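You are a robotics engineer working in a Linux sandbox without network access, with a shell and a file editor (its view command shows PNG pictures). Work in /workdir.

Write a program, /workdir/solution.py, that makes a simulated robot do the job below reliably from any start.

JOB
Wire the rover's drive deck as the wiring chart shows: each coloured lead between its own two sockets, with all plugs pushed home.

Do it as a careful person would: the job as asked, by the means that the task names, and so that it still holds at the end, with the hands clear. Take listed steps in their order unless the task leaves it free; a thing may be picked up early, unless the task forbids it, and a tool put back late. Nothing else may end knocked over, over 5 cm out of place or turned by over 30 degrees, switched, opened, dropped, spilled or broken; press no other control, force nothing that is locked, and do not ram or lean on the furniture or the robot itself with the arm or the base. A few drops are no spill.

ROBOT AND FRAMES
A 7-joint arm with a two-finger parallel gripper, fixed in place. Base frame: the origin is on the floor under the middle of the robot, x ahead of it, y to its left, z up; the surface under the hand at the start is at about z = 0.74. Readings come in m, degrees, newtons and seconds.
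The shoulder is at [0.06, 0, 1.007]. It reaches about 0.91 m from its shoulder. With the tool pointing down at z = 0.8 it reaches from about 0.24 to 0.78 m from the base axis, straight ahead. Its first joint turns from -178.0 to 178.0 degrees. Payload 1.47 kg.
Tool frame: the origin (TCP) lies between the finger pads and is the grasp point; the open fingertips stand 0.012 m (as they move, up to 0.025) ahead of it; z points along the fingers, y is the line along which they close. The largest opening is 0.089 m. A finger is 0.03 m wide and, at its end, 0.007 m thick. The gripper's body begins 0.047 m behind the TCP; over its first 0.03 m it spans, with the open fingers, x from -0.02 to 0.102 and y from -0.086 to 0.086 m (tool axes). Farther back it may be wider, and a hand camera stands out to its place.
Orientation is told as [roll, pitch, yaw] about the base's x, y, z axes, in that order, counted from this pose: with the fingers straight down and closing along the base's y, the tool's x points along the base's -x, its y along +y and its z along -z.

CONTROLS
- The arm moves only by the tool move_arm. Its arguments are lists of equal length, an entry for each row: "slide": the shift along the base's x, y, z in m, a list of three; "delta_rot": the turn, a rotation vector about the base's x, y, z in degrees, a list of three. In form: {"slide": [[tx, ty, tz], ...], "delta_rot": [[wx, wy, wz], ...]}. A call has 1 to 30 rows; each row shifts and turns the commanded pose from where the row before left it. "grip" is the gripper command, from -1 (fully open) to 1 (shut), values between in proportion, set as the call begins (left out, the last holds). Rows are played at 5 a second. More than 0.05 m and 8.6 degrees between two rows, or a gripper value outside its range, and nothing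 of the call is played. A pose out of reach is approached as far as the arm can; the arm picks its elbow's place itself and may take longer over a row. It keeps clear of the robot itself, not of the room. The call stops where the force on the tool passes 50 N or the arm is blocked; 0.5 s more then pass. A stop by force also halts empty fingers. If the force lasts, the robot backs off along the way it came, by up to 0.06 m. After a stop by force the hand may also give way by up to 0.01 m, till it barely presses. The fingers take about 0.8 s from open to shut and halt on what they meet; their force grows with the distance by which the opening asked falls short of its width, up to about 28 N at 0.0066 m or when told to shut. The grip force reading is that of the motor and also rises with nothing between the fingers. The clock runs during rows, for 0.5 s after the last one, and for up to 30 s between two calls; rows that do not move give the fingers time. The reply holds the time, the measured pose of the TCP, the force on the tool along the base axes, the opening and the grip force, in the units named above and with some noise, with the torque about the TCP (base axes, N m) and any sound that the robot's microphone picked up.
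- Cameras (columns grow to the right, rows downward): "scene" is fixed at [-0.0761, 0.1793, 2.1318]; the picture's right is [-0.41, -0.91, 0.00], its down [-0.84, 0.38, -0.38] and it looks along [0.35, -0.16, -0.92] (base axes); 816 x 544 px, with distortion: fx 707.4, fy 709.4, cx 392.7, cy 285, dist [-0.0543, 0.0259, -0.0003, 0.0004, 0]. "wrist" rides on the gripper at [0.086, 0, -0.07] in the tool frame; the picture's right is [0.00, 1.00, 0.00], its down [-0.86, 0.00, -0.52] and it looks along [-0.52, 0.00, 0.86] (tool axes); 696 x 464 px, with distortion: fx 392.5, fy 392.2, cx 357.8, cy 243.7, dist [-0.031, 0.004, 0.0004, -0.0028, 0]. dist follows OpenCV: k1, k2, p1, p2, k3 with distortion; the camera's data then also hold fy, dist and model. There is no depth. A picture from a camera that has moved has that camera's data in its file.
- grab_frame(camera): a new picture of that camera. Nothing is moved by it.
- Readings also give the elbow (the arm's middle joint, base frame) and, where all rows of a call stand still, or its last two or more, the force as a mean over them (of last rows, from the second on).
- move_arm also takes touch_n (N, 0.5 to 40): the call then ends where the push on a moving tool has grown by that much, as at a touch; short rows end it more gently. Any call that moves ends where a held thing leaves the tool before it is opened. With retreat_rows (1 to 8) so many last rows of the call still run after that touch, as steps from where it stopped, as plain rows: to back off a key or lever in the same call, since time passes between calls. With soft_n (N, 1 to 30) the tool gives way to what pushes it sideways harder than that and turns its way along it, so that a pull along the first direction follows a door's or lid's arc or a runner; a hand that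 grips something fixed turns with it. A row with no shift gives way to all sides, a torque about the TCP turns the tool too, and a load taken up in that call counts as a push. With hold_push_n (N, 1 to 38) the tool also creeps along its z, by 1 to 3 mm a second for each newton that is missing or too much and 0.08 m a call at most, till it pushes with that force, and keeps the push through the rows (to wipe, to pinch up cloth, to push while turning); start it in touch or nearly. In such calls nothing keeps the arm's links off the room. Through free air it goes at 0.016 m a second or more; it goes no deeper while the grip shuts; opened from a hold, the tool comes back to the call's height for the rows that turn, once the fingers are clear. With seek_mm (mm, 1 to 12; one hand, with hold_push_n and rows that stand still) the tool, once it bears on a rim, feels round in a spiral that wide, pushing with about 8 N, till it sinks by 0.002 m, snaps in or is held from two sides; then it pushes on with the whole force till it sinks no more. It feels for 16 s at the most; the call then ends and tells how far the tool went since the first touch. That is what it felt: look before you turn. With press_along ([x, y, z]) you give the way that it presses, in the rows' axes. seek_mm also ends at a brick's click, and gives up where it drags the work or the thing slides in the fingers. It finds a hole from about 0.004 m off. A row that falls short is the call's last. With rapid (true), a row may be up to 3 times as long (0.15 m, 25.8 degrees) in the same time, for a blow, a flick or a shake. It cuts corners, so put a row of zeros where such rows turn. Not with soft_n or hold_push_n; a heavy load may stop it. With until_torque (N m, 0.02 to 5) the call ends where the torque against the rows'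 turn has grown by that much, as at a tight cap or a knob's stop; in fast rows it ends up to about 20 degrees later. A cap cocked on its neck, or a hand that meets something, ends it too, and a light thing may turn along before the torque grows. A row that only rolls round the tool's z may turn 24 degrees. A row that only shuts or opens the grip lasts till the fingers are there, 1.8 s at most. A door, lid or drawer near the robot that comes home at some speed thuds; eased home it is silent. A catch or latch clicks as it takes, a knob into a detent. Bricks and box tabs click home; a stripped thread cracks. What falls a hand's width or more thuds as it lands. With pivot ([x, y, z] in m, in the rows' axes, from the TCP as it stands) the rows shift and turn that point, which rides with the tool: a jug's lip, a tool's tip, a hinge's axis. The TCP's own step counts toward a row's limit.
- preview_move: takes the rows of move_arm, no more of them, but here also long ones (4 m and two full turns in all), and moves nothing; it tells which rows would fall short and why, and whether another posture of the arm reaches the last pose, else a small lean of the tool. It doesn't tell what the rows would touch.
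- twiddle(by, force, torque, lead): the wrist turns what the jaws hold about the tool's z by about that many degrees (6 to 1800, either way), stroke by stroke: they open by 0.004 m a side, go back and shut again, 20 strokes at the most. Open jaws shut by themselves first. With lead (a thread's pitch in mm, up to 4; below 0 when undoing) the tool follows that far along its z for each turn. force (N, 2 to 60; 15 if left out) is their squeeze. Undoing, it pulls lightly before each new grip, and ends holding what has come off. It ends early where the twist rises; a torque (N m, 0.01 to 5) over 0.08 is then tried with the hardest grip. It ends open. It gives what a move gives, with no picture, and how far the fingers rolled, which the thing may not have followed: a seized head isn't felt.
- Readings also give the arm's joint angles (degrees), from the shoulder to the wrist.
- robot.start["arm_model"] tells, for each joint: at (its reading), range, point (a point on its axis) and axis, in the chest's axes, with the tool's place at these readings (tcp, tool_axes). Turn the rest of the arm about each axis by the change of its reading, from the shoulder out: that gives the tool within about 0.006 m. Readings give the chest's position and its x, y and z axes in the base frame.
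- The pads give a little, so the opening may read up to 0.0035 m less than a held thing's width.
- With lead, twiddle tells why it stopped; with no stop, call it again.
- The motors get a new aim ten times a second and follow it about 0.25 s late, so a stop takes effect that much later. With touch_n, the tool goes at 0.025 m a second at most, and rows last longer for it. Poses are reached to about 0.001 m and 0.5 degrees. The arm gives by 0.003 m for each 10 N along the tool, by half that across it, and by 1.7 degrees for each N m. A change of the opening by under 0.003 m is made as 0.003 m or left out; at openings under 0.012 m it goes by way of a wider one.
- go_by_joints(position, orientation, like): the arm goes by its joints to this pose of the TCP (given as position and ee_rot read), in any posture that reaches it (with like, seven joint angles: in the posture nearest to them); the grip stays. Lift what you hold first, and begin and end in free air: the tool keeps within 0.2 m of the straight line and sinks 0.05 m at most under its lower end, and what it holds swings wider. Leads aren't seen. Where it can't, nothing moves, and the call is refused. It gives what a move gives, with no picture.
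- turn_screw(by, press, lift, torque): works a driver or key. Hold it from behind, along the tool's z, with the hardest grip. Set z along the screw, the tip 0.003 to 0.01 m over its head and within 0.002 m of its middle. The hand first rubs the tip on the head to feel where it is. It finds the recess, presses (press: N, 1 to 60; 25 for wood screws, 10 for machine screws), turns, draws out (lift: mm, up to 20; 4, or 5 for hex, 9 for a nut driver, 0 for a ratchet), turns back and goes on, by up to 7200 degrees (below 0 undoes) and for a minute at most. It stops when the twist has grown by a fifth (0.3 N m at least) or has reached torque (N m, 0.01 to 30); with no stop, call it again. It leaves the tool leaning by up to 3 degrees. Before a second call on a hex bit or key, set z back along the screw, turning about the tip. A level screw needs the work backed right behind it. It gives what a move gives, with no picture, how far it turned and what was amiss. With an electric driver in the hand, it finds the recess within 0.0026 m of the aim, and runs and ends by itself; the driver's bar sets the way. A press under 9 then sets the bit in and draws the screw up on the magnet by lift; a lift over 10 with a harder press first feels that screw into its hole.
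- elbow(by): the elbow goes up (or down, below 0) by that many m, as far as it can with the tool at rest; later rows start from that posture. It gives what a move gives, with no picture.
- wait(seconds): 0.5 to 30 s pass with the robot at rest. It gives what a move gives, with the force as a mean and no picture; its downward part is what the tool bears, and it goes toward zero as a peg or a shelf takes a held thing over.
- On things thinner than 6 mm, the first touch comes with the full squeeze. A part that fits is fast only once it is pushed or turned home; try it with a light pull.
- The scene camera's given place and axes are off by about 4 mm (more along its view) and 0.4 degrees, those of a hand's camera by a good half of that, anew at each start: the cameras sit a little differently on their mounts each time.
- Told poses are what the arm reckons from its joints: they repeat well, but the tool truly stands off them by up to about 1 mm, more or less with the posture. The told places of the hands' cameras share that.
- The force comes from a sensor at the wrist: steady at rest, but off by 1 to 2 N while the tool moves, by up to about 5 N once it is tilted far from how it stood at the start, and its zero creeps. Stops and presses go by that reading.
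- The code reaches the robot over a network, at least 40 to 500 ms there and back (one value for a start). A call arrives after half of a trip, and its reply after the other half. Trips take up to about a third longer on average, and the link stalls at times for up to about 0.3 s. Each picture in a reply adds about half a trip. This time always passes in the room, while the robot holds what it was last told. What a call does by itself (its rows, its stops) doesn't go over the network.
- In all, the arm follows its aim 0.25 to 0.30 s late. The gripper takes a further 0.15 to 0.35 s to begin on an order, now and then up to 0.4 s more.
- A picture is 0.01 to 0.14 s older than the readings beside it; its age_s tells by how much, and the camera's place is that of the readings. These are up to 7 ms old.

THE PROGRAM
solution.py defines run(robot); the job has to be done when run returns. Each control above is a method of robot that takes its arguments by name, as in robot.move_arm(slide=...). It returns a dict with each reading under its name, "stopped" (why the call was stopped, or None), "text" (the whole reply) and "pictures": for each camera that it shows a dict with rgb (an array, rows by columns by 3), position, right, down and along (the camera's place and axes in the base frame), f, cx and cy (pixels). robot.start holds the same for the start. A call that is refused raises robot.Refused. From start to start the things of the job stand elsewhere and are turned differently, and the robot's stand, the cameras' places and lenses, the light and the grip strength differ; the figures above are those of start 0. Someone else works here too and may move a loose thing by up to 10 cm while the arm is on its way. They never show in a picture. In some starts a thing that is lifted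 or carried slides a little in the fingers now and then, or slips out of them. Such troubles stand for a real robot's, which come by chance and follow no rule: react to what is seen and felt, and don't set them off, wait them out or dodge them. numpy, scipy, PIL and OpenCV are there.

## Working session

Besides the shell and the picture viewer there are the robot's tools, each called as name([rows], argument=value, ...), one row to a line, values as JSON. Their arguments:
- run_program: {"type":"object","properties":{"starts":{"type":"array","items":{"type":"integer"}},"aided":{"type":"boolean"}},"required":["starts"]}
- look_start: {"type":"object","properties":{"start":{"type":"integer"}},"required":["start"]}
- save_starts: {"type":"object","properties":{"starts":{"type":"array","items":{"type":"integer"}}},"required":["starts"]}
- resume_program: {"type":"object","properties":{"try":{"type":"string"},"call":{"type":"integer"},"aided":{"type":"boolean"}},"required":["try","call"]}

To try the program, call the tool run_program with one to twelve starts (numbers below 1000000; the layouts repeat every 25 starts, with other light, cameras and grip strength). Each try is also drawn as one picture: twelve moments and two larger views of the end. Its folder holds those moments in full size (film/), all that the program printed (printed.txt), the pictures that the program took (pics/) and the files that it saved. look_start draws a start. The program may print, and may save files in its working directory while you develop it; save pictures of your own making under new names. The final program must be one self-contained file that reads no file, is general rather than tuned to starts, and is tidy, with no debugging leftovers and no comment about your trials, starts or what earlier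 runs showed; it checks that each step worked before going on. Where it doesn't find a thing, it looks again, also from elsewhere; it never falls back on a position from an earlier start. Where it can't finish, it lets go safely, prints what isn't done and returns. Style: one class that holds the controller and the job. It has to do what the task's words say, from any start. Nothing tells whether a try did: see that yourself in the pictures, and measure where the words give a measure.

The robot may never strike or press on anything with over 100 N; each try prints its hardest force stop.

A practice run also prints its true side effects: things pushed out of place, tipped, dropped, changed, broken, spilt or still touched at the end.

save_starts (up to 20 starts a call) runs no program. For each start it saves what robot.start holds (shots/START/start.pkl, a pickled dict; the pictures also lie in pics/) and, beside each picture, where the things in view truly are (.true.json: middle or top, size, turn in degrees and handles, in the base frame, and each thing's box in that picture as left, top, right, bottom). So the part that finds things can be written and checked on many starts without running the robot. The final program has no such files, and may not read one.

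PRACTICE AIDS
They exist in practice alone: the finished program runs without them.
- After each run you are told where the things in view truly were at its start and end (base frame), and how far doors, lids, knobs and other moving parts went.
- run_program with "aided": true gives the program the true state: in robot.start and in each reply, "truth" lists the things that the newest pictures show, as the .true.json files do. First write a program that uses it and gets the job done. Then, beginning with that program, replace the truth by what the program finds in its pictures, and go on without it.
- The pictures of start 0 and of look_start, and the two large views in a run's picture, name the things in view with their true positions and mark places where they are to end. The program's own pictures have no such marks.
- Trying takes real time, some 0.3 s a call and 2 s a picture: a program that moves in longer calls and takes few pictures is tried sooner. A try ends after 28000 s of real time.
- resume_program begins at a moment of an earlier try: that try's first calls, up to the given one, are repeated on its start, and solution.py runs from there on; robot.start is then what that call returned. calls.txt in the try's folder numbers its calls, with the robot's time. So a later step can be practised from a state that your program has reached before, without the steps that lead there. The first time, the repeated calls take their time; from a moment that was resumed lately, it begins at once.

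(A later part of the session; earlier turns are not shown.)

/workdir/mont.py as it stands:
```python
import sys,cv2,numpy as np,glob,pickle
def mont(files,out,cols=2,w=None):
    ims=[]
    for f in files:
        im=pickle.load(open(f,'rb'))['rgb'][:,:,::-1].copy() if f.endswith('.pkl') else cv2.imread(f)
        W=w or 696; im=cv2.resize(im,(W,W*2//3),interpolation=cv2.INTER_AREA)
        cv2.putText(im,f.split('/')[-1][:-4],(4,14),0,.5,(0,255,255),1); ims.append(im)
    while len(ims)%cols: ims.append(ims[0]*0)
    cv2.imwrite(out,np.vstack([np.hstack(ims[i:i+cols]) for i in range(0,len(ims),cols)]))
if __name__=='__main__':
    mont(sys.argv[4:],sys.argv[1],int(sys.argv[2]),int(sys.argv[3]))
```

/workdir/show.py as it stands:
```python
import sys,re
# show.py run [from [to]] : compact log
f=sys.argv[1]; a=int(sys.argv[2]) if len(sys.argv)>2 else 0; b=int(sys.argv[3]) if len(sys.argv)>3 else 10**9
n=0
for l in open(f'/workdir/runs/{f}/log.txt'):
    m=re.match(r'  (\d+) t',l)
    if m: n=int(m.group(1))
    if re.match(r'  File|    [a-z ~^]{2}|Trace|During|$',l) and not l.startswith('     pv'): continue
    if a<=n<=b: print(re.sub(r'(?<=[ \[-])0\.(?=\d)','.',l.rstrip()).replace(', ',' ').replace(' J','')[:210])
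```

```bash
cd /workdir && python3 show.py 025_start63 209 275 | cut -c1-260
```

```text
  209 t370 mo6  [.5130 -.0007 1.0137] [-87.7 -15.0] F [.6 .3 .2] M [-.04 .1 .02] .026 .1
wire_end [purple] call 209
take [purple] call 209
  210 t371 go0  [.5349 -.2703 1.1694] [-90.1 17.7] F [.0 -.3 .7] M [.07 -.01 -.01] .026 .0 [-12 11 -12 74 -14 88 66]
   pic 40
 find_plugs -> [[[.6717 -.4421 .7505 5.4 -9.3 -11.2] [.3987 -.4536 .7481 183.7 .0010 .0058]] shot]
  214 t376 mo18 grip=0.4151 [.6424 -.3242 .9081] [5.3 42.2] F [.4 .2 .5] M [-.01 .1 -.02] .026 .0 [-50 26 19 106 50 23 -82]
   pic 41
   refit True [.6721 -.4413 .7481 3.6 -.0821 -.0075] .5s
  217 t379 mo5 grip=0.4151 [.6281 -.4385 .8331] [3.9 59.2] F [-.5 2.3 .0] M [-.03 .08 -.19] .0256 .0  stopped in row 5: the force on the tool passed its limit at 50 N (the readings are from after the stop); the
   pic 42
   refit True [.6726 -.4409 .7481 3.4 -.0863 -.0035] .6s
  220 t381 mo3 grip=0.4151 [.6428 -.4398 .7949] [3.0 60.0] F [-2.3 6.8 1.6] M [-.25 .11 -.45] .0252 .1
  221 t384 mo3 touc=8 [.6532 -.4450 .7664] [3.9 60.2] F [.2 .6 .7] M [-.04 .11 -.07] .026 .1
  222 t387 mo10 hold=6 grip=-1.0000 [.6627 -.4301 .7599] [4.8 60.8] F [4.7 15.0 5.7] M [-.32 .09 -.31] .0861 .1
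  223 t389 mo4  [.6271 -.4256 .7854] [5.1 60.8] F [1.0 2.6 1.4] M [-.18 .15 -.08] .088 .0  stopped in row 4: the arm was blocked (hand on something outside); the commanded pose is now the measured one
  224 t391 mo1 grip=0.4151 [.6256 -.4273 .7848] [4.7 59.9] F [.4 .9 .6] M [-.07 .11 -.11] .0264 .2
take !! the fingers did not close on the plug
wire_end !! the fingers did not close on the plug
wire_end [purple] call 224
take [purple] call 224
  225 t393 mo8  [.6254 -.4275 1.0129] [5.0 30.1] F [.7 .1 .3] M [.01 .13 -.01] .0264 .1
  226 t396 go0  [.5344 -.2695 1.1697] [-90.0 18.2] F [-.1 -.5 .9] M [.15 .0 .0] .0264 .1 [-13 10 -11 75 -15 88 66]
   pic 43
 find_plugs -> [[[.3991 -.4529 .7481 183.9 -.0034 .0054] [.6716 -.4416 .7504 5.0 -8.5 -11.3]] shot]
  230 t402 mo18 grip=0.4151 [.6453 -.3239 .9091] [5.1 41.8] F [.5 .4 .7] M [-.04 .14 -.03] .0264 .0 [-50 27 21 105 47 22 -79]
   pic 44
   refit True [.6722 -.4413 .7481 3.3 -.0640 -.0116] .4s
  233 t404 mo5 grip=0.4151 [.6556 -.4423 .8397] [3.3 40.1] F [.3 .2 .8] M [-.02 .12 -.03] .0264 .1
   pic 45
   refit True [.6727 -.4409 .7481 3.3 -.0229 -.0057] .8s
  236 t407 mo3 grip=0.4151 [.6577 -.4423 .8324] [3.3 40.2] F [-.2 1.9 2.2] M [-.17 .13 -.11] .0264 .1  stopped in row 3: the force on the tool passed its limit at 83 N (the readings are from after the stop); th
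  237 t409 mo8 soft=3 [.6576 -.4427 .8325] [3.2 40.2] F [.2 .2 1.0] M [-.03 .12 -.02] .0264 .1
take !! the hand did not get where it was going
wire_end !! the hand did not get where it was going
wire_end [purple] call 237
take [purple] call 237
  238 t411 mo6  [.6579 -.4426 1.0127] [3.5 29.9] F [.3 .0 .6] M [.01 .1 .01] .0264 .1
  239 t414 go0  [.5347 -.2693 1.1695] [-90.2 18.1] F [-.3 -.5 .9] M [.13 -.03 .01] .0264 .0 [-11 10 -14 75 -14 88 66]
   pic 46
 find_plugs -> [[[.3992 -.4530 .7481 183.8 -.0021 .0058] [.6721 -.4419 .7506 5.2 -10.0 -11.9]] shot]
  243 t419 mo18 grip=0.4151 [.6450 -.3241 .9098] [5.3 37.9] F [.4 .1 .6] M [.0 .11 -.01] .0264 .2 [-45 26 14 104 41 26 -72]
   pic 47
   refit True [.6724 -.4413 .7481 3.5 -.0771 -.0099] .4s
  246 t422 mo5 grip=0.4151 [.6718 -.4406 .8378] [3.7 28.1] F [.6 -.2 .7] M [.03 .15 .01] .0264 .1
   pic 48
   refit True [.6727 -.4409 .7481 3.0 -.0300 -.0044] .7s
  249 t424 mo3 grip=0.4151 [.6663 -.4399 .7990] [3.1 27.9] F [.9 2.3 .5] M [-.05 .13 -.02] .026 .0
  250 t426 mo3 touc=8 [.6653 -.4404 .7945] [2.9 27.8] F [-1.2 4.2 1.1] M [-.19 .07 -.21] .026 .1  stopped in row 1: the force on the tool changed by as much as was asked; the commanded pose now lies on the row'
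  251 t430 mo10 hold=6 grip=-1.0000 [.6755 -.4207 .7691] [3.1 27.7] F [1.2 28.2 5.7] M [-2.08 .4 -.79] .0868 .0
  252 t432 mo4  [.6724 -.4127 .7862] [3.5 26.3] F [-.4 7.1 4.0] M [-.68 .15 -.24] .0888 .0  stopped in row 4: the arm was blocked (hand on something outside); the commanded pose is now the measured one
  253 t433 mo1 grip=0.4151 [.6697 -.4169 .7871] [4.2 26.3] F [.7 -1.2 3.4] M [-.09 .14 .0] .026 .8
take !! the fingers did not close on the plug
wire_end !! the fingers did not close on the plug
wire_end [purple] call 253
take [purple] call 253
  254 t436 mo7  [.6698 -.4153 1.0103] [4.2 26.2] F [.6 -.1 .4] M [.02 .13 .01] .026 .1
  255 t439 go0  [.5350 -.2702 1.1697] [-90.0 18.1] F [.1 -.7 1.0] M [.16 .02 -.01] .026 .1 [-10 10 -14 75 -14 88 66]
   pic 49
 find_plugs -> [[[.3988 -.4531 .7481 184.1 .0025 .0060] [.6708 -.4245 .7481 9.6 -.0021 -.0058]] shot]
  259 t444 mo19 grip=0.4151 [.6315 -.3087 .9065] [9.3 41.9] F [.7 .2 .3] M [-.02 .12 -.01] .026 .0 [-46 24 14 108 54 27 -88]
   pic 50
   refit True [.6706 -.4233 .7481 10.3 -.0775 -.0072] .5s
  262 t448 mo5 grip=0.4151 [.6275 -.4313 .8313] [10.6 60.1] F [.3 .4 .6] M [-.04 .12 -.05] .026 .3
   pic 51
   refit True [.6709 -.4229 .7481 11.2 -.1369 -.0012] .8s
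  265 t451 mo3 grip=0.4151 [.6445 -.4286 .7956] [11.0 56.2] F [.4 .5 .6] M [-.04 .12 -.05] .026 .0
  266 t453 mo3 touc=8 [.6528 -.4263 .7669] [11.5 56.2] F [.4 .1 1.3] M [-.05 .14 -.02] .026 .0
  267 t454 mo1 grip=1.0000 [.6528 -.4263 .7670] [11.5 56.2] F [.5 .0 1.1] M [-.02 .12 -.01] .016 27.9
  268 t456 mo2  [.6540 -.4260 .8076] [11.1 56.2] F [.7 .3 .5] M [-.04 .14 -.03] .016 28.0
bring_first [7] call 268
 lay_ways -> [-112.6 -116.6 -108.6 -104.6]
  270 t463 mo30  [.4621 -.0580 .8881] [69.7 33.1] F [1.3 .2 .1] M [-.03 .19 .1] .016 27.6 [-24 -4 1 138 42 55 -121]
  271 t465 mo8  [.4747 -.0213 .8631] [86.0 -20.1] F [-.1 -.6 .7] M [.15 .01 -.01] .016 28.1
plug_in [7] call 271
   pic 52 believed [-4.8  0.  26.7] a34 off-vertical 14
set_in [[.4746 -.0294 .7728] 86.0 -20.1] call 272
  273 t466 mo2  [.4746 -.0231 .8357] [85.9 -20.0] F [-.1 -.5 .8] M [.14 -.01 .0] .016 27.7
  274 t468 mo2 touc=6 [.4750 -.0222 .8224] [85.9 -20.5] F [-.2 -.5 .8] M [.14 -.04 .01] .016 27.9
swivel [13.9 86.0 [.4746 -.0294 .7728]] call 274
  275 t470 mo7 hold=13 [.4755 -.0207 .8147] [85.8 -21.1] F [-5.5 -6.3 13.0] M [-.19 .19 -.03] .016 27.4
```

```bash
cd /workdir && d=runs/025_start63; python3 mont.py v/a.png 2 816 $d/pics/000_scene.png $d/q040.png $d/q041.png $d/q042.png $d/q008.png $d/film/00_0s.png; tail -1 $d/log.txt; tail -1 runs/025_start68/log.txt
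```

```text
deck [0.4947 0.0001 0.7726] -0.5766010539464428 [ 0.6022 -0.3118  5.289  -0.2279 -0.0556  0.7346] [0.746  0.0546 0.7401 5.9655] {'snap': 16, 'pop': 0}
deck [ 0.3952 -0.1505  0.7716] -0.10364692346687338 [-1.2607 -0.918   4.1078  0.2285 -0.1097  0.1733] [ 0.6357 -0.2053  0.7391 -9.3637] {'snap': 16, 'pop': 0}
```

View /workdir/v/a.png

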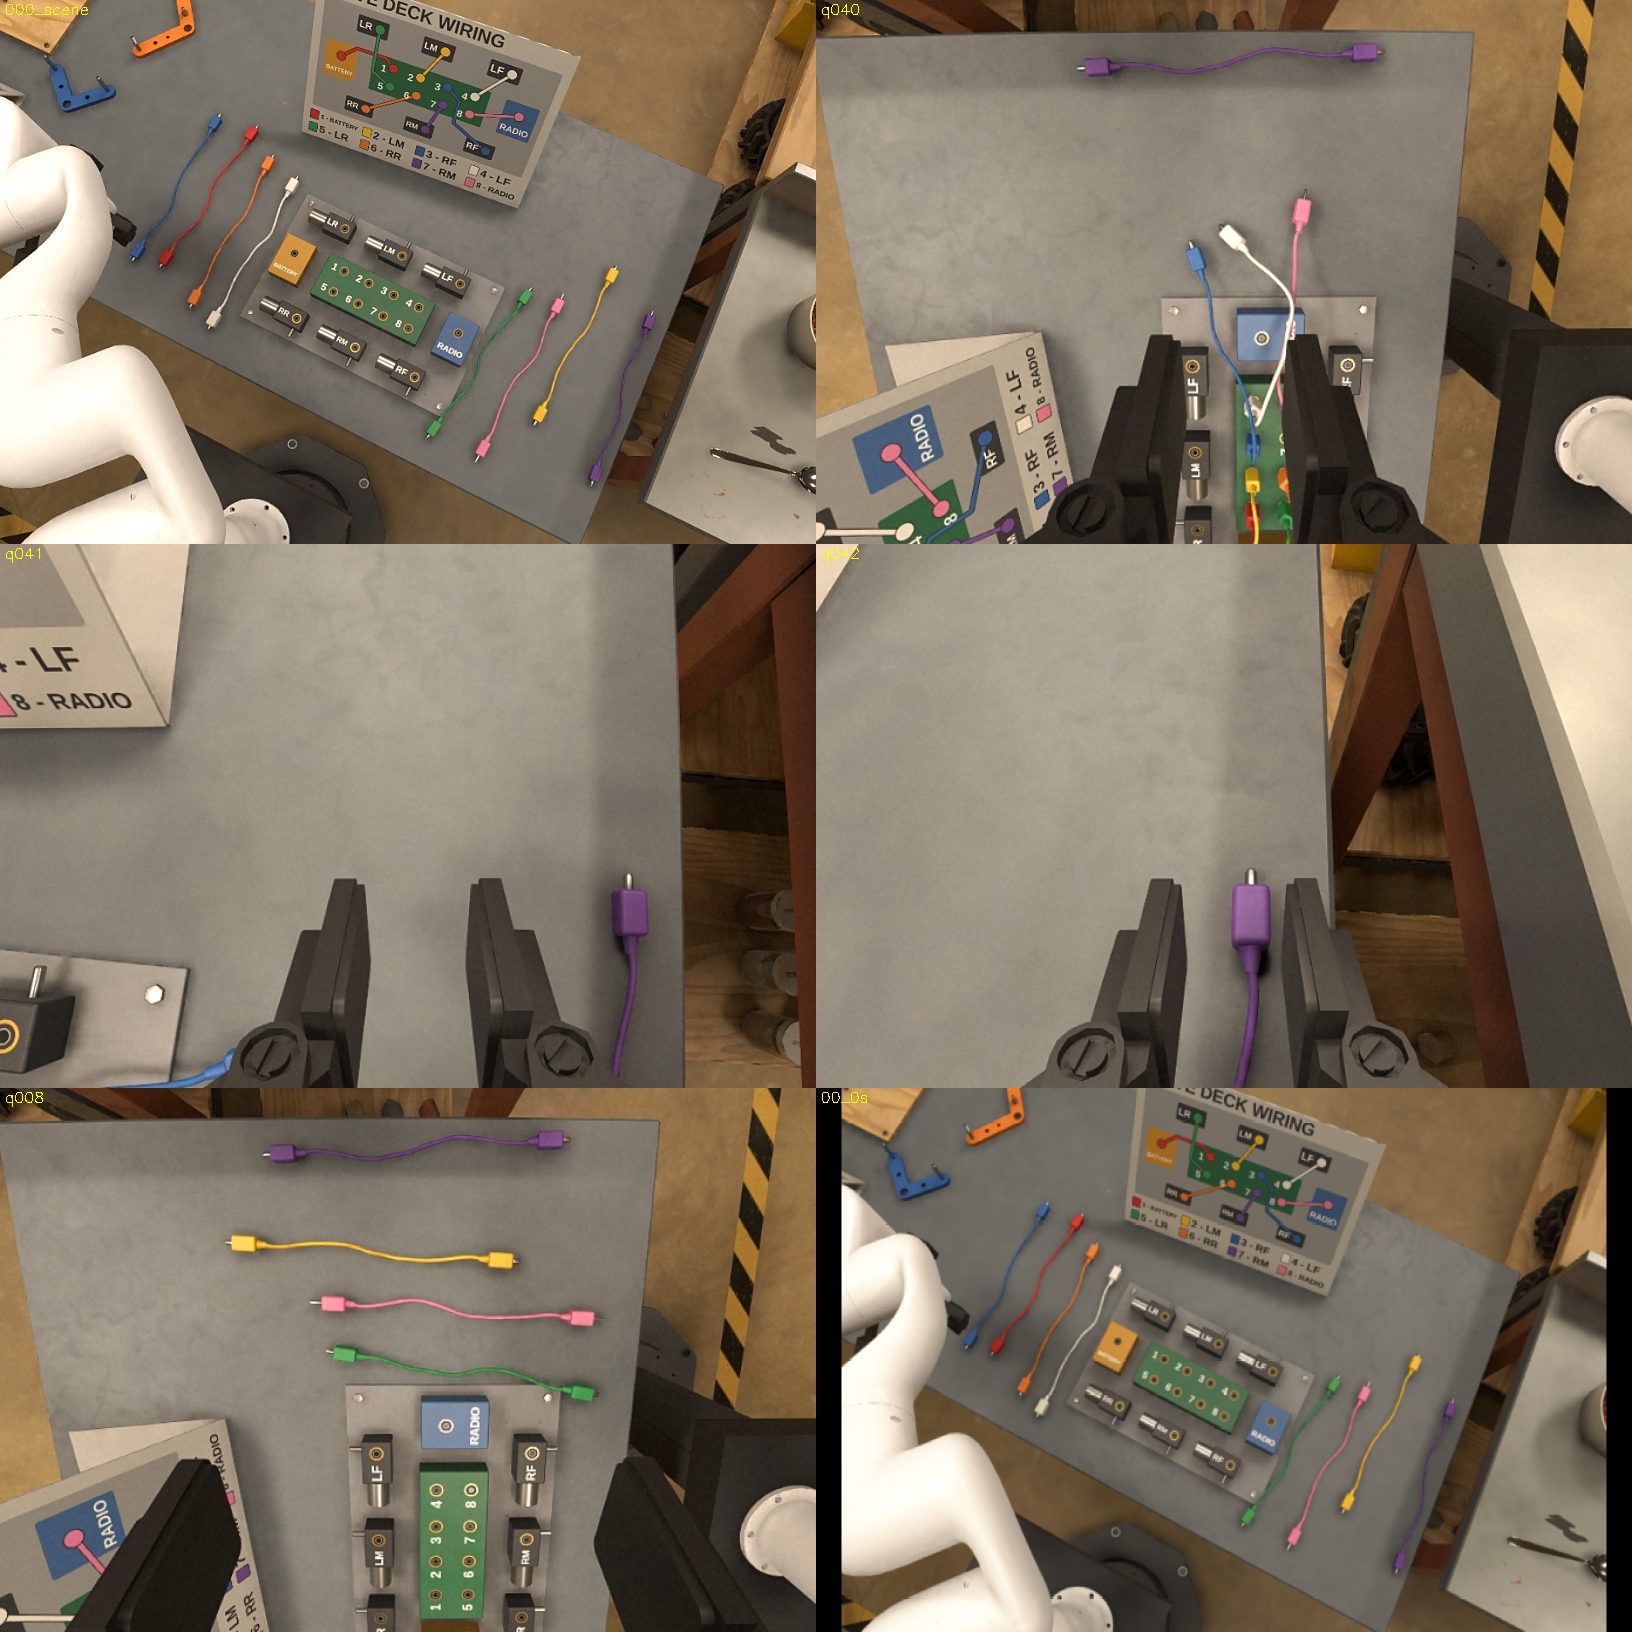

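```bash
cd /workdir && python3 show.py 025_start73 86 156 | cut -c1-290
```

```text
  86 t136 mo2  [.3433 .2429 .8088] [-175.5 45.8] F [-1.8 -.8 .9] M [.03 -.32 -.07] .016 27.6
bring_first [4] call 86
 lay_ways -> [-80.0 -84.0 -76.0 -88.0]
  88 t143 mo30  [.5243 -.0897 .9276] [100.1 30.8] F [-.4 -.2 -.2] M [.02 -.08 -.03] .016 27.5 [-31 15 9 106 24 78 -131]
  89 t146 mo13  [.5195 -.0190 .8610] [56.5 -30.0] F [-.2 -.3 .9] M [.1 -.06 .0] .016 28.0 [-2 21 11 109 -27 74 -34]
plug_in [4] call 89
   pic 21 believed [-3.9  0.  26.3] a44 off-vertical 14
set_in [[.5144 -.0276 .7723] 56.5 -30.0] call 90
  91 t148 mo2  [.5196 -.0196 .8330] [56.6 -29.9] F [-.3 -.4 .8] M [.1 -.07 .0] .016 27.9
  92 t149 mo2 touc=6 [.5204 -.0199 .8184] [56.6 -30.1] F [-.4 -.4 .8] M [.1 -.08 .01] .016 27.4
swivel [14.0 56.5 [.5144 -.0276 .7723]] call 92
  93 t151 mo7 hold=13 [.5211 -.0185 .8117] [56.2 -31.0] F [-8.5 -2.4 14.8] M [-.17 .28 .0] .016 27.8
  94 t153 mo5 hold=13 grip=0.7075 [.5210 -.0184 .8117] [55.9 -31.0] F [-8.1 -2.6 13.2] M [-.1 .26 -.02] .016 17.3
  95 t155 mo6 hold=13 [.5240 -.0143 .8113] [55.8 -31.3] F [-7.8 -5.4 11.9] M [-.25 .32 -.02] .0163 17.4
  96 t156 mo3 hold=13 [.5252 -.0128 .8101] [55.9 -31.2] F [-6.8 -4.3 13.2] M [-.24 .36 -.06] .0163 17.7
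  97 t158 mo5 hold=10 grip=1.0000 soft=1 [.5244 -.0131 .8105] [56.6 -30.0] F [-1.0 -1.3 9.1] M [-.04 .01 .01] .0163 28.2
  98 t174 mo3 hold=28 seek=6 soft=1 [.5242 -.0127 .8099] [55.3 -29.7] F [-.1 1.2 10.6] M [-.02 .02 .01] .016 27.8  the tool went since the first touch: [-.0002 .0005 -.0006]
  99 t176 mo6 hold=24 [.5246 -.0126 .8089] [55.6 -30.2] F [-4.4 1.7 24.8] M [-.22 .33 -.06] .016 27.3
feel_tip [.7723] call 99
  100 t177 wa0  [.5246 -.0126 .8089] [55.6 -30.2] F [-4.6 1.7 24.9] M [-.22 .32 -.06] .016 27.8 [-2 27 12 109 -29 69 -29]
  101 t178 wa0  [.5246 -.0126 .8089] [55.6 -30.2] F [-4.2 1.7 24.9] M [-.21 .35 -.08] .016 28.2 [-2 27 12 109 -29 69 -29]
  102 t180 wa0  [.5246 -.0126 .8089] [55.6 -30.2] F [-4.4 1.7 24.8] M [-.22 .33 -.07] .016 28.1 [-2 27 12 109 -29 69 -29]
  103 t181 mo2  [.5221 -.0142 .8149] [55.6 -29.8] F [-.2 -.4 .8] M [.11 -.05 -.01] .016 27.7
  104 t182 wa0  [.5223 -.0142 .8152] [55.6 -29.8] F [-.3 -.3 .7] M [.1 -.06 .0] .016 28.0 [-3 26 12 109 -28 70 -31]
  105 t183 wa0  [.5223 -.0142 .8151] [55.6 -29.8] F [-.3 -.4 .9] M [.12 -.07 .0] .016 27.5 [-3 26 12 109 -28 70 -31]
  106 t184 wa0  [.5223 -.0142 .8151] [55.6 -29.8] F [-.1 -.5 .6] M [.1 -.03 -.01] .016 27.8 [-3 26 12 109 -28 70 -31]
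 set_in -> False
set_in [[.5144 -.0276 .7723] 56.5 -30.0] call 106
  107 t185 mo3  [.5213 -.0170 .8303] [56.6 -20.3] F [-.6 -.5 .4] M [.09 -.09 .01] .016 27.9
  108 t187 mo2 touc=6 [.5213 -.0161 .8153] [56.6 -20.8] F [-.5 -1.2 4.0] M [.05 -.01 .0] .016 27.7
  109 t204 mo3 hold=28 seek=6 soft=1 [.5238 -.0154 .8103] [58.3 -25.6] F [-1.1 .0 10.6] M [.02 .04 -.01] .016 28.0  the tool went since the first touch: [.0023 .0007 -.005]
  110 t206 mo6 hold=24 [.5240 -.0152 .8101] [57.9 -25.9] F [-5.9 -1.0 23.8] M [-.21 .3 -.04] .016 28.2
feel_tip [.7723] call 110
  111 t207 wa0  [.5240 -.0152 .8101] [57.9 -25.9] F [-5.9 -.9 23.8] M [-.21 .29 -.04] .016 27.8 [-5 25 12 111 -26 66 -36]
  112 t208 wa0  [.5240 -.0152 .8101] [57.9 -25.9] F [-5.9 -1.0 23.9] M [-.2 .28 -.04] .016 28.0 [-5 25 12 111 -26 66 -36]
  113 t209 wa0  [.5240 -.0152 .8101] [57.9 -25.8] F [-6.0 -1.1 23.6] M [-.2 .26 -.03] .016 27.3 [-5 25 12 111 -26 66 -36]
  114 t210 mo2  [.5212 -.0158 .8173] [57.9 -25.1] F [-.5 -.3 .4] M [.06 -.07 .02] .016 27.8
  115 t211 wa0  [.5213 -.0160 .8174] [57.9 -25.1] F [-.5 -.1 .5] M [.05 -.07 .03] .016 27.4 [-5 23 12 114 -26 64 -35]
  116 t212 wa0  [.5213 -.0160 .8174] [57.9 -25.1] F [-.4 -.2 .3] M [.05 -.06 .02] .016 28.1 [-5 23 12 114 -26 64 -35]
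  117 t214 wa0  [.5213 -.0160 .8174] [57.9 -25.1] F [-.4 -.3 .6] M [.09 -.06 .01] .016 28.4 [-5 23 12 114 -26 64 -35]
 set_in -> False
  118 t215 mo5  [.5214 -.0161 .8625] [57.9 -25.4] F [-.1 -.4 .6] M [.09 -.02 -.01] .016 27.7
disentangle [] call 118
  119 t219 mo3 touc=4 [.5214 -.0163 .9323] [57.9 -25.4] F [-.2 -.3 .8] M [.1 -.04 .0] .016 28.0
plug_in !! the plug did not go home
wire_end !! the plug did not go home
wire_end [white] call 119
bring_first [4] call 119
 lay_ways -> [-88.0 -84.0 -80.0 -68.0]
  121 t226 mo30  [.5136 -.0318 .8638] [87.8 -.4000] F [-.1 -.4 -.3] M [.06 -.02 .0] .016 28.2 [-13 5 10 129 -2 46 -90]
  122 t227 mo3  [.5147 -.0231 .8565] [86.7 -14.1] F [-.1 -.3 .3] M [.05 .0 .0] .016 27.6
plug_in [4] call 122
   pic 22 believed [-6.6  .9 19.9] a33 off-vertical 19
set_in [[.5142 -.0276 .7724] 86.7 -14.1] call 123
  124 t228 mo2  [.5124 -.0257 .8299] [86.7 -14.1] F [-.3 -.4 .3] M [.08 -.03 .01] .016 28.1
  125 t230 mo2 touc=6 [.5137 -.0244 .8171] [86.5 -14.2] F [-.4 -.1 .5] M [.0 -.03 .01] .016 28.0  stopped in row 2: the force on the tool changed by as much as was asked; the commanded pose now lies on the row'
swivel [19.2 86.7 [.5142 -.0276 .7724]] call 125
  126 t232 mo7 hold=13 [.5152 -.0209 .8149] [86.4 -14.4] F [-.9 -1.8 7.3] M [-.11 .0 .01] .016 27.6
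  127 t249 mo3 hold=13 seek=6 [.5147 -.0234 .8138] [86.1 -13.9] F [.2 4.4 8.3] M [.21 .01 .0] .016 27.9  the tool went since the first touch: [-.0006 -.0025 -.0008]
  128 t251 mo5 hold=13 grip=0.7075 [.5149 -.0242 .8131] [86.4 -13.9] F [-1.6 3.7 12.3] M [.15 .09 -.01] .016 17.6
  129 t254 mo10 hold=13 [.5150 -.0204 .8128] [85.5 -15.2] F [-1.2 -11.5 13.2] M [-.49 .07 -.01] .016 17.4
  130 t255 mo5 hold=13 [.5155 -.0146 .8122] [85.6 -15.1] F [-.1 -9.6 11.0] M [-.41 .03 .0] .016 17.7
  131 t257 mo5 hold=10 grip=1.0000 soft=1 [.5154 -.0152 .8120] [86.0 -14.2] F [.9 -1.7 8.4] M [-.1 -.03 .01] .016 27.6
  132 t274 mo3 hold=28 seek=6 soft=1 [.5166 -.0161 .8117] [85.1 -12.9] F [.7 .9 10.0] M [-.07 .0 -.02] .016 27.7  the tool went since the first touch: [.0014 -.0007 -.0002]
  133 t276 mo6 hold=24 [.5170 -.0157 .8109] [85.0 -13.2] F [-6.1 2.1 23.3] M [-.18 .29 -.07] .016 28.4
feel_tip [.7724] call 133
  134 t277 wa0  [.5170 -.0157 .8109] [85.0 -13.2] F [-6.1 2.0 23.4] M [-.17 .3 -.08] .016 27.4 [-7 14 9 127 -22 44 -66]
  135 t278 wa0  [.5170 -.0157 .8109] [85.0 -13.2] F [-6.0 1.9 23.3] M [-.16 .31 -.07] .016 27.5 [-7 14 9 127 -22 44 -66]
  136 t279 wa0  [.5170 -.0157 .8109] [85.0 -13.2] F [-6.1 2.1 23.4] M [-.17 .28 -.07] .016 27.4 [-7 14 9 127 -22 44 -66]
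  137 t280 mo2  [.5136 -.0174 .8167] [85.1 -12.6] F [-.1 -.3 .1] M [.07 .0 .0] .016 28.2
  138 t281 wa0  [.5138 -.0173 .8168] [85.1 -12.6] F [.1 -.3 .2] M [.06 .02 -.01] .016 27.4 [-7 12 10 129 -21 43 -67]
  139 t282 wa0  [.5138 -.0173 .8168] [85.1 -12.6] F [-.3 -.3 -.2] M [.05 -.02 .0] .016 27.8 [-7 12 10 129 -21 43 -67]
  140 t283 wa0  [.5138 -.0173 .8168] [85.1 -12.6] F [-.1 -.1 .0] M [.03 -.01 .0] .016 27.6 [-7 12 10 129 -21 43 -67]
 set_in -> False
set_in [[.5142 -.0276 .7724] 86.7 -14.1] call 140
  141 t284 mo2  [.5155 -.0161 .8302] [86.7 -10.4] F [-.1 -.3 .0] M [.05 -.01 .0] .016 27.6
  142 t286 mo2 touc=6 [.5156 -.0165 .8150] [86.6 -10.8] F [-.9 -.4 3.3] M [-.01 .01 .0] .016 27.8
  143 t303 mo3 hold=28 seek=6 soft=1 [.5160 -.0151 .8105] [86.5 -14.4] F [3.7 -2.5 .9] M [-.06 -.12 .06] .016 27.7  the tool went since the first touch: [-.0001 .0017 -.0039]
  144 t305 mo6 hold=24 [.5164 -.0147 .8101] [86.1 -14.9] F [-6.3 -2.3 24.0] M [-.34 .22 -.06] .016 27.6
feel_tip [.7724] call 144
  145 t306 wa0  [.5164 -.0147 .8101] [86.1 -14.9] F [-6.3 -2.3 24.3] M [-.31 .23 -.06] .016 27.8 [-5 14 9 128 -25 44 -64]
  146 t307 wa0  [.5164 -.0147 .8101] [86.1 -14.9] F [-6.3 -2.1 24.0] M [-.35 .22 -.06] .016 27.8 [-5 14 9 128 -25 44 -64]
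  147 t308 wa0  [.5164 -.0147 .8101] [86.1 -14.9] F [-6.1 -2.3 24.0] M [-.33 .24 -.07] .016 28.0 [-5 14 9 128 -25 44 -64]
  148 t309 mo2  [.5140 -.0135 .8165] [86.5 -14.2] F [.2 -.4 .2] M [.08 .04 -.01] .016 28.0
  149 t310 wa0  [.5139 -.0135 .8164] [86.4 -14.1] F [.3 -.6 .1] M [.1 .06 -.01] .016 27.8 [-6 13 9 129 -24 44 -65]
  150 t312 wa0  [.5139 -.0135 .8163] [86.4 -14.1] F [.2 -.6 .1] M [.11 .03 -.01] .016 28.1 [-6 13 9 129 -24 44 -65]
  151 t313 wa0  [.5139 -.0135 .8164] [86.4 -14.1] F [.3 -.2 .2] M [.05 .05 -.01] .016 28.2 [-6 13 9 129 -24 44 -65]
 set_in -> False
  152 t314 mo5  [.5139 -.0136 .8613] [86.4 -14.3] F [.1 -.4 -.1] M [.06 .03 -.01] .016 28.0
disentangle [] call 152
  153 t318 mo3 touc=4 [.5141 -.0132 .9327] [86.4 -14.3] F [.0 -.1 -.1] M [.04 .02 .0] .016 27.5
plug_in !! the plug did not go home
wire_end !! the plug did not go home
wire_end [white] call 153
put_back [] call 153
  155 t324 mo28  [.5966 .3700 .8023] [.1000 50.2] F [.7 -.3 -.8] M [.05 .03 .02] .016 28.1 [30 36 11 106 -101 34 126]
  156 t326 mo2 touc=5 [.5963 .3716 .7738] [.1000 49.9] F [.4 -.5 2.2] M [.04 .0 -.01] .016 27.7
```

```bash
cd /workdir && cat t_24.py; python3 t_24.py 024 025 022 021 020 | cut -c1-250; python3 show.py 025_start50 255 290 | cut -c1-290
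```

```text
import re,glob,sys,numpy as np
for d in sorted(sum((glob.glob(f'runs/{r}*') for r in sys.argv[1:]),[])):
    L=open(d+'/log.txt').read().split('\n'); land=None; sw=''
    for i,l in enumerate(L):
        if l.startswith('plug_in ['): name=l.split()[1]; n=0
        if l.startswith('set_in ['): sw=''; n+=1
        if l.startswith('swivel ['): sw=l.split()[1]
        if 'touc=6' in l: land=float(re.search(r'\[\S+ \S+ (\S+)\]',l).group(1))
        if 'hold=28' in l: seek=l
        if 'hold=24' in l:
            z=float(re.search(r'\[\S+ \S+ (\S+)\]',l).group(1)); zs=float(re.search(r'\[\S+ \S+ (\S+)\]',seek).group(1))
            nxt='snap' if 'snap' in l else L[i+1].split()[0]
            later=next((x for x in L[i:] if 'snap' in x),''); zh=re.search(r'\[\S+ \S+ (\S+)\]',later)
            res=next(x for x in L[i:] if 'set_in ->' in x or '!!' in x)
            print(d[5:],name,n,sw,f'seek {1000*(land-.003-zs):.1f} 24N {1000*(land-.003-z):.1f} home {1000*(land-.003-float(zh.group(1))) if zh else 0:.1f}',re.search(r'F \[.*?\]',l).group(0),re.search(r'touch: \[.*?\]',seek).group(0) if 'touch:' in seek else '',nxt,res.strip()[:30])
020_start0 [RM] 0 [14.2 seek 1.8 24N 2.1 home 8.3 F [-2.4, 5.1, 23.2] touch: [-0.0011, 0.0006, -0.0007] 329 feel_tip !! something other th
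020_start2 [7] 0 [14.1 seek 4.0 24N 6.1 home 10.8 F [-4.4, 0.7, 23.1] touch: [-0.0028, -0.0009, -0.0021] 269 take !! the hand did not get w
020_start2 [5] 0 [14.3 seek 4.4 24N 9.0 home 9.0 F [-4.1, 5.0, 23.4] touch: [-0.0011, 0.0018, -0.0002] snap take !! the hand did not get w
020_start2 [5] 0 [13.9 seek 4.9 24N 5.9 home 11.3 F [-4.1, -1.9, 23.3] touch: [-0.0018, -0.0012, 0.0001] 603 plug_in !! the plug did not go
021_start1 [6] 1  seek 4.9 24N 9.5 home 9.5 F [-2.9, 3.5, 23.3] touch: [0.0008, 0.0001, -0.0029] snap set_in -> True
021_start1 [LR] 1  seek 7.3 24N 11.4 home 11.4 F [-2.6, -2.4, 23.2] touch: [0.0003, -0.0005, -0.0016] snap set_in -> True
021_start14 [1] 1  seek 7.2 24N 11.4 home 11.4 F [-4.8, 3.3, 23.7] touch: [0.001, 0.0006, -0.0026] snap set_in -> True
021_start14 [4] 1  seek 5.1 24N 5.7 home 13.2 F [-8.0, 14.5, 25.4] touch: [0.001, -0.0009, -0.0027] feel_tip set_in -> False
021_start14 [7] 1 [14.0 seek 4.4 24N 4.8 home 8.2 F [-12.1, 2.9, 23.8] touch: [0.0011, 0.0, -0.0002] feel_tip set_in -> False
021_start14 [BATTERY] 1  seek 5.8 24N 9.9 home 9.9 F [-14.7, -2.6, 22.8] touch: [0.0006, 0.0006, -0.003] snap set_in -> True
021_start16 [1] 1  seek 4.7 24N 5.7 home 10.8 F [1.4, -5.7, 23.7] touch: [-0.0012, 0.0002, -0.0023] rock_home set_in -> True
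021_start2 [6] 1  seek 4.3 24N 5.1 home 12.2 F [-1.3, -12.2, 24.7] touch: [-0.0029, 0.0008, -0.0024] feel_tip set_in -> False
021_start2 [7] 1 [14.1 seek 5.4 24N 6.5 home 10.1 F [-3.8, -6.9, 23.8] touch: [-0.0044, -0.0015, -0.0032] feel_tip set_in -> False
021_start2 [7] 1  seek 3.8 24N 4.3 home 16.5 F [-9.5, 5.1, 22.5] touch: [0.0011, 0.0034, -0.0003] feel_tip set_in -> False
021_start3 [RF] 1  seek 3.5 24N 4.4 home 12.4 F [-6.9, -3.6, 23.6] touch: [-0.0015, 0.0017, -0.0023] feel_tip set_in -> False
021_start5 [7] 1 [14.1 seek 8.2 24N 8.5 home 13.7 F [-7.8, 1.8, 21.9] touch: [-0.0012, -0.0007, -0.0042] rock_home set_in -> True
021_start5 [LM] 1  seek 6.6 24N 10.7 home 10.7 F [-4.0, -2.1, 18.6] touch: [-0.0016, -0.0007, -0.0027] snap set_in -> True
021_start6 [4] 1 [14.0 seek 4.5 24N 8.3 home 8.3 F [-5.0, 0.7, 24.3] touch: [-0.0008, 0.0005, -0.0006] snap set_in -> True
021_start6 [3] 1 [14.2 seek 5.5 24N 9.3 home 9.3 F [-7.8, 1.3, 23.5] touch: [0.0015, -0.0006, -0.0002] snap set_in -> True
021_start8 [RR] 1  seek 9.7 24N 10.7 home 13.6 F [-4.7, -1.3, 25.2] touch: [-0.0015, 0.0017, -0.005] rock_home set_in -> True
021_start8 [LR] 1  seek -2.2 24N -2.1 home 9.9 F [-2.5, -2.0, 24.7] touch: [-0.0048, -0.0067, -0.0007] feel_tip set_in -> False
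021_start8 [LF] 1  seek 2.5 24N 7.7 home 7.7 F [-5.4, 2.9, 23.1] touch: [0.0005, -0.0007, -0.0026] snap set_in -> True
022_start1 [1] 1  seek 7.9 24N 11.1 home 11.1 F [6.0, -0.1, 23.6] touch: [-0.0018, -0.0006, -0.0023] snap set_in -> True
022_start1 [LR] 1  seek 7.7 24N 11.8 home 11.8 F [-6.1, -1.3, 24.9] touch: [0.0005, -0.0002, -0.0026] snap set_in -> True
022_start1 [LF] 1  seek 4.6 24N 6.2 home 11.3 F [-13.6, -4.6, 24.3] touch: [0.0011, 0.0007, -0.0023] rock_home set_in -> True
022_start14 [1] 1  seek 6.8 24N 11.2 home 11.2 F [-4.5, 0.0, 25.6] touch: [-0.0006, 0.0005, -0.0026] snap set_in -> True
022_start14 [7] 1 [13.9 seek 4.9 24N 8.9 home 8.9 F [-10.9, 3.0, 25.7] touch: [-0.0001, -0.0001, -0.0007] snap set_in -> True
022_start14 [RF] 1  seek 7.0 24N 10.8 home 10.8 F [0.6, 1.1, 23.8] touch: [-0.004, -0.0015, -0.0026] snap set_in -> True
022_start17 [6] 1  seek 4.5 24N 5.6 home 14.1 F [-5.2, -11.5, 26.8] touch: [-0.001, 0.0014, -0.0021] rock_home set_in -> True
022_start2 [7] 1 [14.0 seek 8.5 24N 10.3 home 10.3 F [-0.1, 1.5, 22.6] touch: [-0.0035, -0.0015, -0.0056] snap set_in -> True
022_start2 [LM] 1  seek 7.0 24N 11.5 home 11.5 F [-4.8, 1.7, 24.6] touch: [0.0, 0.0014, -0.002] snap set_in -> True
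022_start2 [LR] 1  seek 6.5 24N 11.2 home 11.2 F [-7.5, 1.1, 25.3] touch: [0.002, 0.0008, -0.0039] snap set_in -> True
022_start21 [6] 1  seek 6.4 24N 9.7 home 9.7 F [-6.4, 0.1, 23.6] touch: [-0.0006, -0.0013, -0.0044] snap set_in -> True
022_start21 [RF] 1  seek 4.7 24N 6.6 home 11.8 F [-4.5, 2.7, 24.2] touch: [-0.0034, -0.0025, -0.0034] rock_home set_in -> True
022_start3 [2] 1  seek 5.1 24N 6.5 home 10.5 F [-4.1, 2.7, 25.4] touch: [0.0012, 0.0001, -0.0024] rock_home set_in -> True
022_start3 [RF] 1  seek 5.0 24N 5.9 home 11.2 F [-8.8, -4.7, 23.3] touch: [0.0008, 0.0015, -0.0019] rock_home set_in -> True
022_start3 [LR] 2  seek 14.9 24N 15.0 home 12.9 F [0.4, 0.6, 23.8] touch: [0.0102, 0.0005, -0.0051] rock_home set_in -> False
022_start3 [LR] 1  seek 9.6 24N 10.0 home 12.6 F [-4.1, 4.3, 24.6] touch: [0.0065, -0.0003, 0.0001] rock_home set_in -> False
022_start3 [LR] 2  seek 16.8 24N 17.0 home 12.5 F [1.1, -6.6, 24.3] touch: [0.0048, -0.008, -0.0041] rock_home set_in -> False
022_start3 [LF] 1  seek 4.7 24N 6.2 home 11.0 F [-11.4, 5.4, 23.1] touch: [0.0015, -0.0008, -0.0025] rock_home set_in -> True
022_start6 [4] 1 [14.0 seek 5.6 24N 9.8 home 9.8 F [-9.8, 2.2, 23.7] touch: [0.0017, -0.0002, -0.0008] snap set_in -> True
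022_start6 [7] 1 [13.8 seek 7.2 24N 7.6 home 12.2 F [-4.6, -1.8, 24.2] touch: [-0.0022, -0.0015, -0.0039] rock_home set_in -> True
024_start26 [LF] 1  seek 7.3 24N 11.8 home 11.8 F [-5.4, -1.2, 17.4] touch: [0.0034, 0.0005, -0.0036] snap set_in -> True
024_start29 [LM] 1  seek 7.4 24N 11.2 home 11.2 F [-5.2, 0.0, 22.9] touch: [0.0026, 0.0008, -0.0032] snap set_in -> True
024_start35 [3] 1  seek 8.1 24N 10.6 home 10.6 F [-15.3, -1.7, 24.7] touch: [-0.0009, 0.0029, -0.0063] snap set_in -> True
024_start35 [LF] 1  seek 7.5 24N 8.4 home 13.0 F [-5.5, 1.7, 24.1] touch: [0.0035, -0.0008, -0.0035] rock_home set_in -> True
024_start36 [2] 1  seek 5.4 24N 9.9 home 9.9 F [0.2, 1.8, 20.3] touch: [-0.0029, 0.0004, -0.0033] snap set_in -> True
024_start42 [1] 1  seek 5.5 24N 7.0 home 11.5 F [-7.5, -0.5, 24.2] touch: [0.0007, 0.0001, -0.0023] rock_home set_in -> True
024_start42 [6] 1  seek 4.0 24N 5.1 home 10.0 F [3.9, -6.1, 23.3] touch: [0.0002, -0.0021, -0.0023] feel_tip set_in -> False
024_start42 [LF] 1  seek 5.8 24N 6.9 home 12.3 F [-3.6, 2.2, 23.7] touch: [0.0007, 0.0003, -0.0019] rock_home set_in -> True
024_start45 [1] 1  seek 5.2 24N 6.5 home 11.8 F [-6.3, -5.3, 23.5] touch: [-0.0026, 0.0008, -0.0024] rock_home set_in -> True
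024_start45 [LF] 1  seek 7.9 24N 8.7 home 13.5 F [-6.5, -1.1, 23.2] touch: [0.0035, -0.0005, -0.0027] rock_home set_in -> True
024_start47 [RR] 1 [19.2 seek 4.4 24N 8.3 home 8.3 F [-4.0, -4.3, 24.7] touch: [0.0, 0.0014, -0.0004] snap set_in -> True
024_start49 [4] 1  seek 6.2 24N 10.9 home 10.9 F [-6.0, 0.9, 25.8] touch: [-0.0016, 0.0007, -0.0029] snap set_in -> True
025_start50 [6] 1  seek 7.0 24N 11.9 home 11.9 F [-8.8, -11.0, 13.8] touch: [0.0006, -0.0028, -0.0044] snap set_in -> True
025_start50 [RM] 1  seek 5.2 24N 6.5 home 12.1 F [-2.1, -4.4, 23.9] touch: [-0.0011, 0.002, -0.0024] rock_home set_in -> True
025_start56 [1] 1  seek 6.6 24N 10.4 home 10.4 F [-9.7, 0.6, 22.5] touch: [-0.001, -0.0002, -0.0025] snap set_in -> True
025_start57 [RR] 1  seek 6.7 24N 9.1 home 9.0 F [-5.1, -2.3, 24.0] touch: [-0.0017, 0.0037, -0.0043] rock_home set_in -> True
025_start58 [5] 1  seek 4.2 24N 5.0 home 9.3 F [-9.9, 0.2, 24.5] touch: [0.0003, 0.0016, -0.0018] rock_home set_in -> True
025_start62 [3] 1  seek 5.7 24N 9.6 home 10.9 F [2.0, -11.4, 16.7] touch: [-0.0003, -0.001, -0.0019] rock_home set_in -> True
025_start63 [1] 1  seek 6.0 24N 10.7 home 10.7 F [-2.2, -6.4, 17.8] touch: [-0.0022, -0.0003, -0.0025] snap set_in -> True
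025_start63 [RF] 1  seek 6.3 24N 10.0 home 10.0 F [-2.1, 2.4, 22.2] touch: [-0.0018, 0.0011, -0.003] snap set_in -> True
025_start64 [LR] 1  seek 7.6 24N 11.5 home 11.5 F [-8.0, -1.9, 25.0] touch: [0.002, -0.0015, -0.0028] snap set_in -> True
025_start65 [7] 1 [14.2 seek 1.8 24N 2.7 home 9.9 F [-7.5, 1.1, 22.8] touch: [-0.0004, -0.0005, 0.0002] feel_tip set_in -> False
025_start69 [2] 1 [13.8 seek 4.8 24N 5.8 home 8.5 F [-6.3, 1.5, 23.2] touch: [0.0011, 0.0005, -0.0003] feel_tip set_in -> False
025_start69 [LF] 1  seek 3.8 24N 5.1 home 11.4 F [-5.9, 4.6, 23.6] touch: [0.0001, 0.0006, -0.0023] feel_tip set_in -> False
025_start71 [7] 1 [14.1 seek 6.3 24N 9.4 home 9.4 F [-9.6, 4.8, 23.6] touch: [0.0004, -0.001, -0.0014] snap set_in -> True
025_start73 [4] 1 [14.0 seek 5.5 24N 6.5 home 9.6 F [-4.4, 1.7, 24.8] touch: [-0.0002, 0.0005, -0.0006] feel_tip set_in -> False
025_start73 [4] 2  seek 2.0 24N 2.2 home 6.5 F [-5.9, -1.0, 23.8] touch: [0.0023, 0.0007, -0.005] feel_tip set_in -> False
025_start73 [4] 1 [19.2 seek 2.4 24N 3.2 home 8.3 F [-6.1, 2.1, 23.3] touch: [0.0014, -0.0007, -0.0002] feel_tip set_in -> False
025_start73 [4] 2  seek 1.5 24N 1.9 home 6.2 F [-6.3, -2.3, 24.0] touch: [-0.0001, 0.0017, -0.0039] feel_tip set_in -> False
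025_start73 [5] 1  seek 5.3 24N 6.4 home 11.8 F [-13.1, -3.5, 24.6] touch: [-0.0009, 0.0001, -0.0023] rock_home set_in -> True
025_start73 [3] 1  seek 5.4 24N 9.1 home 9.1 F [-7.4, 2.8, 21.2] touch: [0.0014, 0.0005, -0.002] snap set_in -> True
025_start73 [2] 1  seek 4.7 24N 9.3 home 9.3 F [-4.4, 0.5, 23.9] touch: [0.0019, -0.0004, -0.0029] snap set_in -> True
025_start73 [LM] 1  seek 4.2 24N 5.2 home 6.8 F [-10.7, 6.5, 22.6] touch: [0.0032, -0.0002, -0.0024] rock_home set_in -> True
025_start73 [BATTERY] 1  seek 5.0 24N 8.8 home 8.8 F [-6.8, 6.5, 25.1] touch: [0.0002, 0.0005, -0.0019] snap set_in -> True
  255 t494 mo5 grip=0.4151 [.3082 -.2775 .8470] [-124.7 34.2] F [.3 .6 -.3] M [-.15 -.01 .04] .026 .1
   pic 47
   refit True [.3056 -.2810 .7512 235.0 26.6 .8538] .5s
  259 t498 mo1 grip=1.0000 [.3076 -.2776 .8470] [-124.5 34.2] F [.0 .3 -.4] M [-.1 -.02 .04] .0 22.5
  260 t500 mo6  [.2761 -.3089 .7928] [-125.2 8.0] F [.0 .4 -.2] M [-.08 -.03 .01] .0 23.0
  261 t502 mo2 touc=4 [.2762 -.3094 .7669] [-125.2 8.0] F [-.1 .4 -.2] M [-.08 -.03 .01] .0 22.8
  262 t505 mo3 touc=8 [.3161 -.3368 .7675] [-124.8 7.9] F [-.2 .4 -.2] M [-.08 -.04 .01] .0 22.8
  263 t506 mo3  [.3155 -.3367 .8274] [-124.8 7.8] F [-.3 .6 -.2] M [-.11 -.06 .01] .0 22.6
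  265 t509 mo9 grip=0.4151 [.4093 -.3427 .9161] [-125.1 33.5] F [-.2 .7 -.4] M [-.14 -.05 .05] .026 .1
   pic 48
   refit True [.3057 -.2809 .7507 235.2 26.1 1.4743] .7s
  268 t512 mo5 grip=0.4151 [.3071 -.2780 .8449] [-124.7 34.0] F [-.4 .9 -.6] M [-.17 -.05 .07] .026 .1
   pic 49
   refit True [.3059 -.2811 .7511 235.0 26.6 1.1723] .5s
  271 t515 mo3 grip=0.4151 [.3103 -.2757 .8057] [-125.1 33.5] F [.0 .5 -.4] M [-.12 -.02 .04] .026 .0
  272 t517 mo3 touc=8 [.3106 -.2745 .7759] [-124.7 33.3] F [-.1 .3 -.3] M [-.09 -.03 .04] .026 .1
  273 t519 mo1 grip=1.0000 [.3104 -.2745 .7760] [-124.7 33.3] F [-.1 .4 -.3] M [-.12 -.04 .05] .016 28.1
  274 t520 mo2  [.3110 -.2742 .8161] [-125.1 33.2] F [-.1 .5 -.6] M [-.14 -.02 .04] .016 28.3
bring_second [RM 7] call 274
  276 t524 mo12  [.2997 -.0746 .8594] [-118.9 -25.8] F [.5 .7 .1] M [-.1 .11 -.01] .016 27.6
plug_in [RM] call 276
   pic 50 believed [-6.5  0.  26.1] a30 off-vertical 4
set_in [[.3077 -.0611 .7715] -118.9 -25.8] call 277
  278 t525 mo2  [.3001 -.0750 .8329] [-118.9 -25.7] F [.4 .6 -.1] M [-.08 .09 -.01] .016 27.4
  279 t527 mo2 touc=6 [.3000 -.0749 .8186] [-118.8 -26.3] F [.5 .7 -.1] M [-.09 .09 -.01] .016 27.5
  280 t544 mo3 hold=28 seek=6 soft=1 [.2998 -.0735 .8104] [-117.3 -25.3] F [3.0 -7.8 5.3] M [-.32 -.04 -.1] .016 28.0  the tool went since the first touch: [-.0011 .002 -.0024]
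  281 t546 mo6 hold=24 [.2998 -.0739 .8091] [-117.1 -25.8] F [-2.1 -4.4 23.9] M [.02 .03 -.01] .016 28.6
rock_home [-118.9 8] call 281
  282 t549 mo7 hold=35 soft=1 [.2997 -.0765 .8035] [-116.9 -28.2] F [-1.2 .5 34.4] M [.26 .0 -.02] .016 28.0  heard: snap
 set_in -> True
  283 t550 mo4 hold=2 soft=1 [.2998 -.0760 .8040] [-117.2 -27.4] F [-1.8 .7 12.8] M [.08 .06 .02] .016 27.7
  284 t552 mo1 grip=0.4151 [.2997 -.0760 .8039] [-117.3 -27.4] F [.3 .9 .0] M [-.11 .07 -.03] .026 .0
  285 t554 mo3  [.2981 -.0743 .8345] [-117.3 -26.9] F [.5 .8 -.2] M [-.08 .09 -.01] .026 .1
disentangle [] call 285
  286 t560 mo7 touc=4 [.2667 -.1364 .9314] [-117.3 10.1] F [-.2 .3 -.2] M [-.06 -.04 .01] .026 .0
  287 t562 mo4  [.2667 -.1361 1.0120] [-117.3 10.0] F [.0 .3 -.2] M [-.06 -.02 .01] .026 .1
wire_end [yellow] call 287
take [yellow] call 287
  288 t566 go0  [.4357 .2198 1.1684] [90.1 17.8] F [.2 .8 -.2] M [-.11 .04 .0] .026 .1 [35 -13 -11 100 14 85 -67]
   pic 51
 find_plugs -> [[[.4708 .1721 .7471 66.7 -.0071 -.0013]] shot]
```

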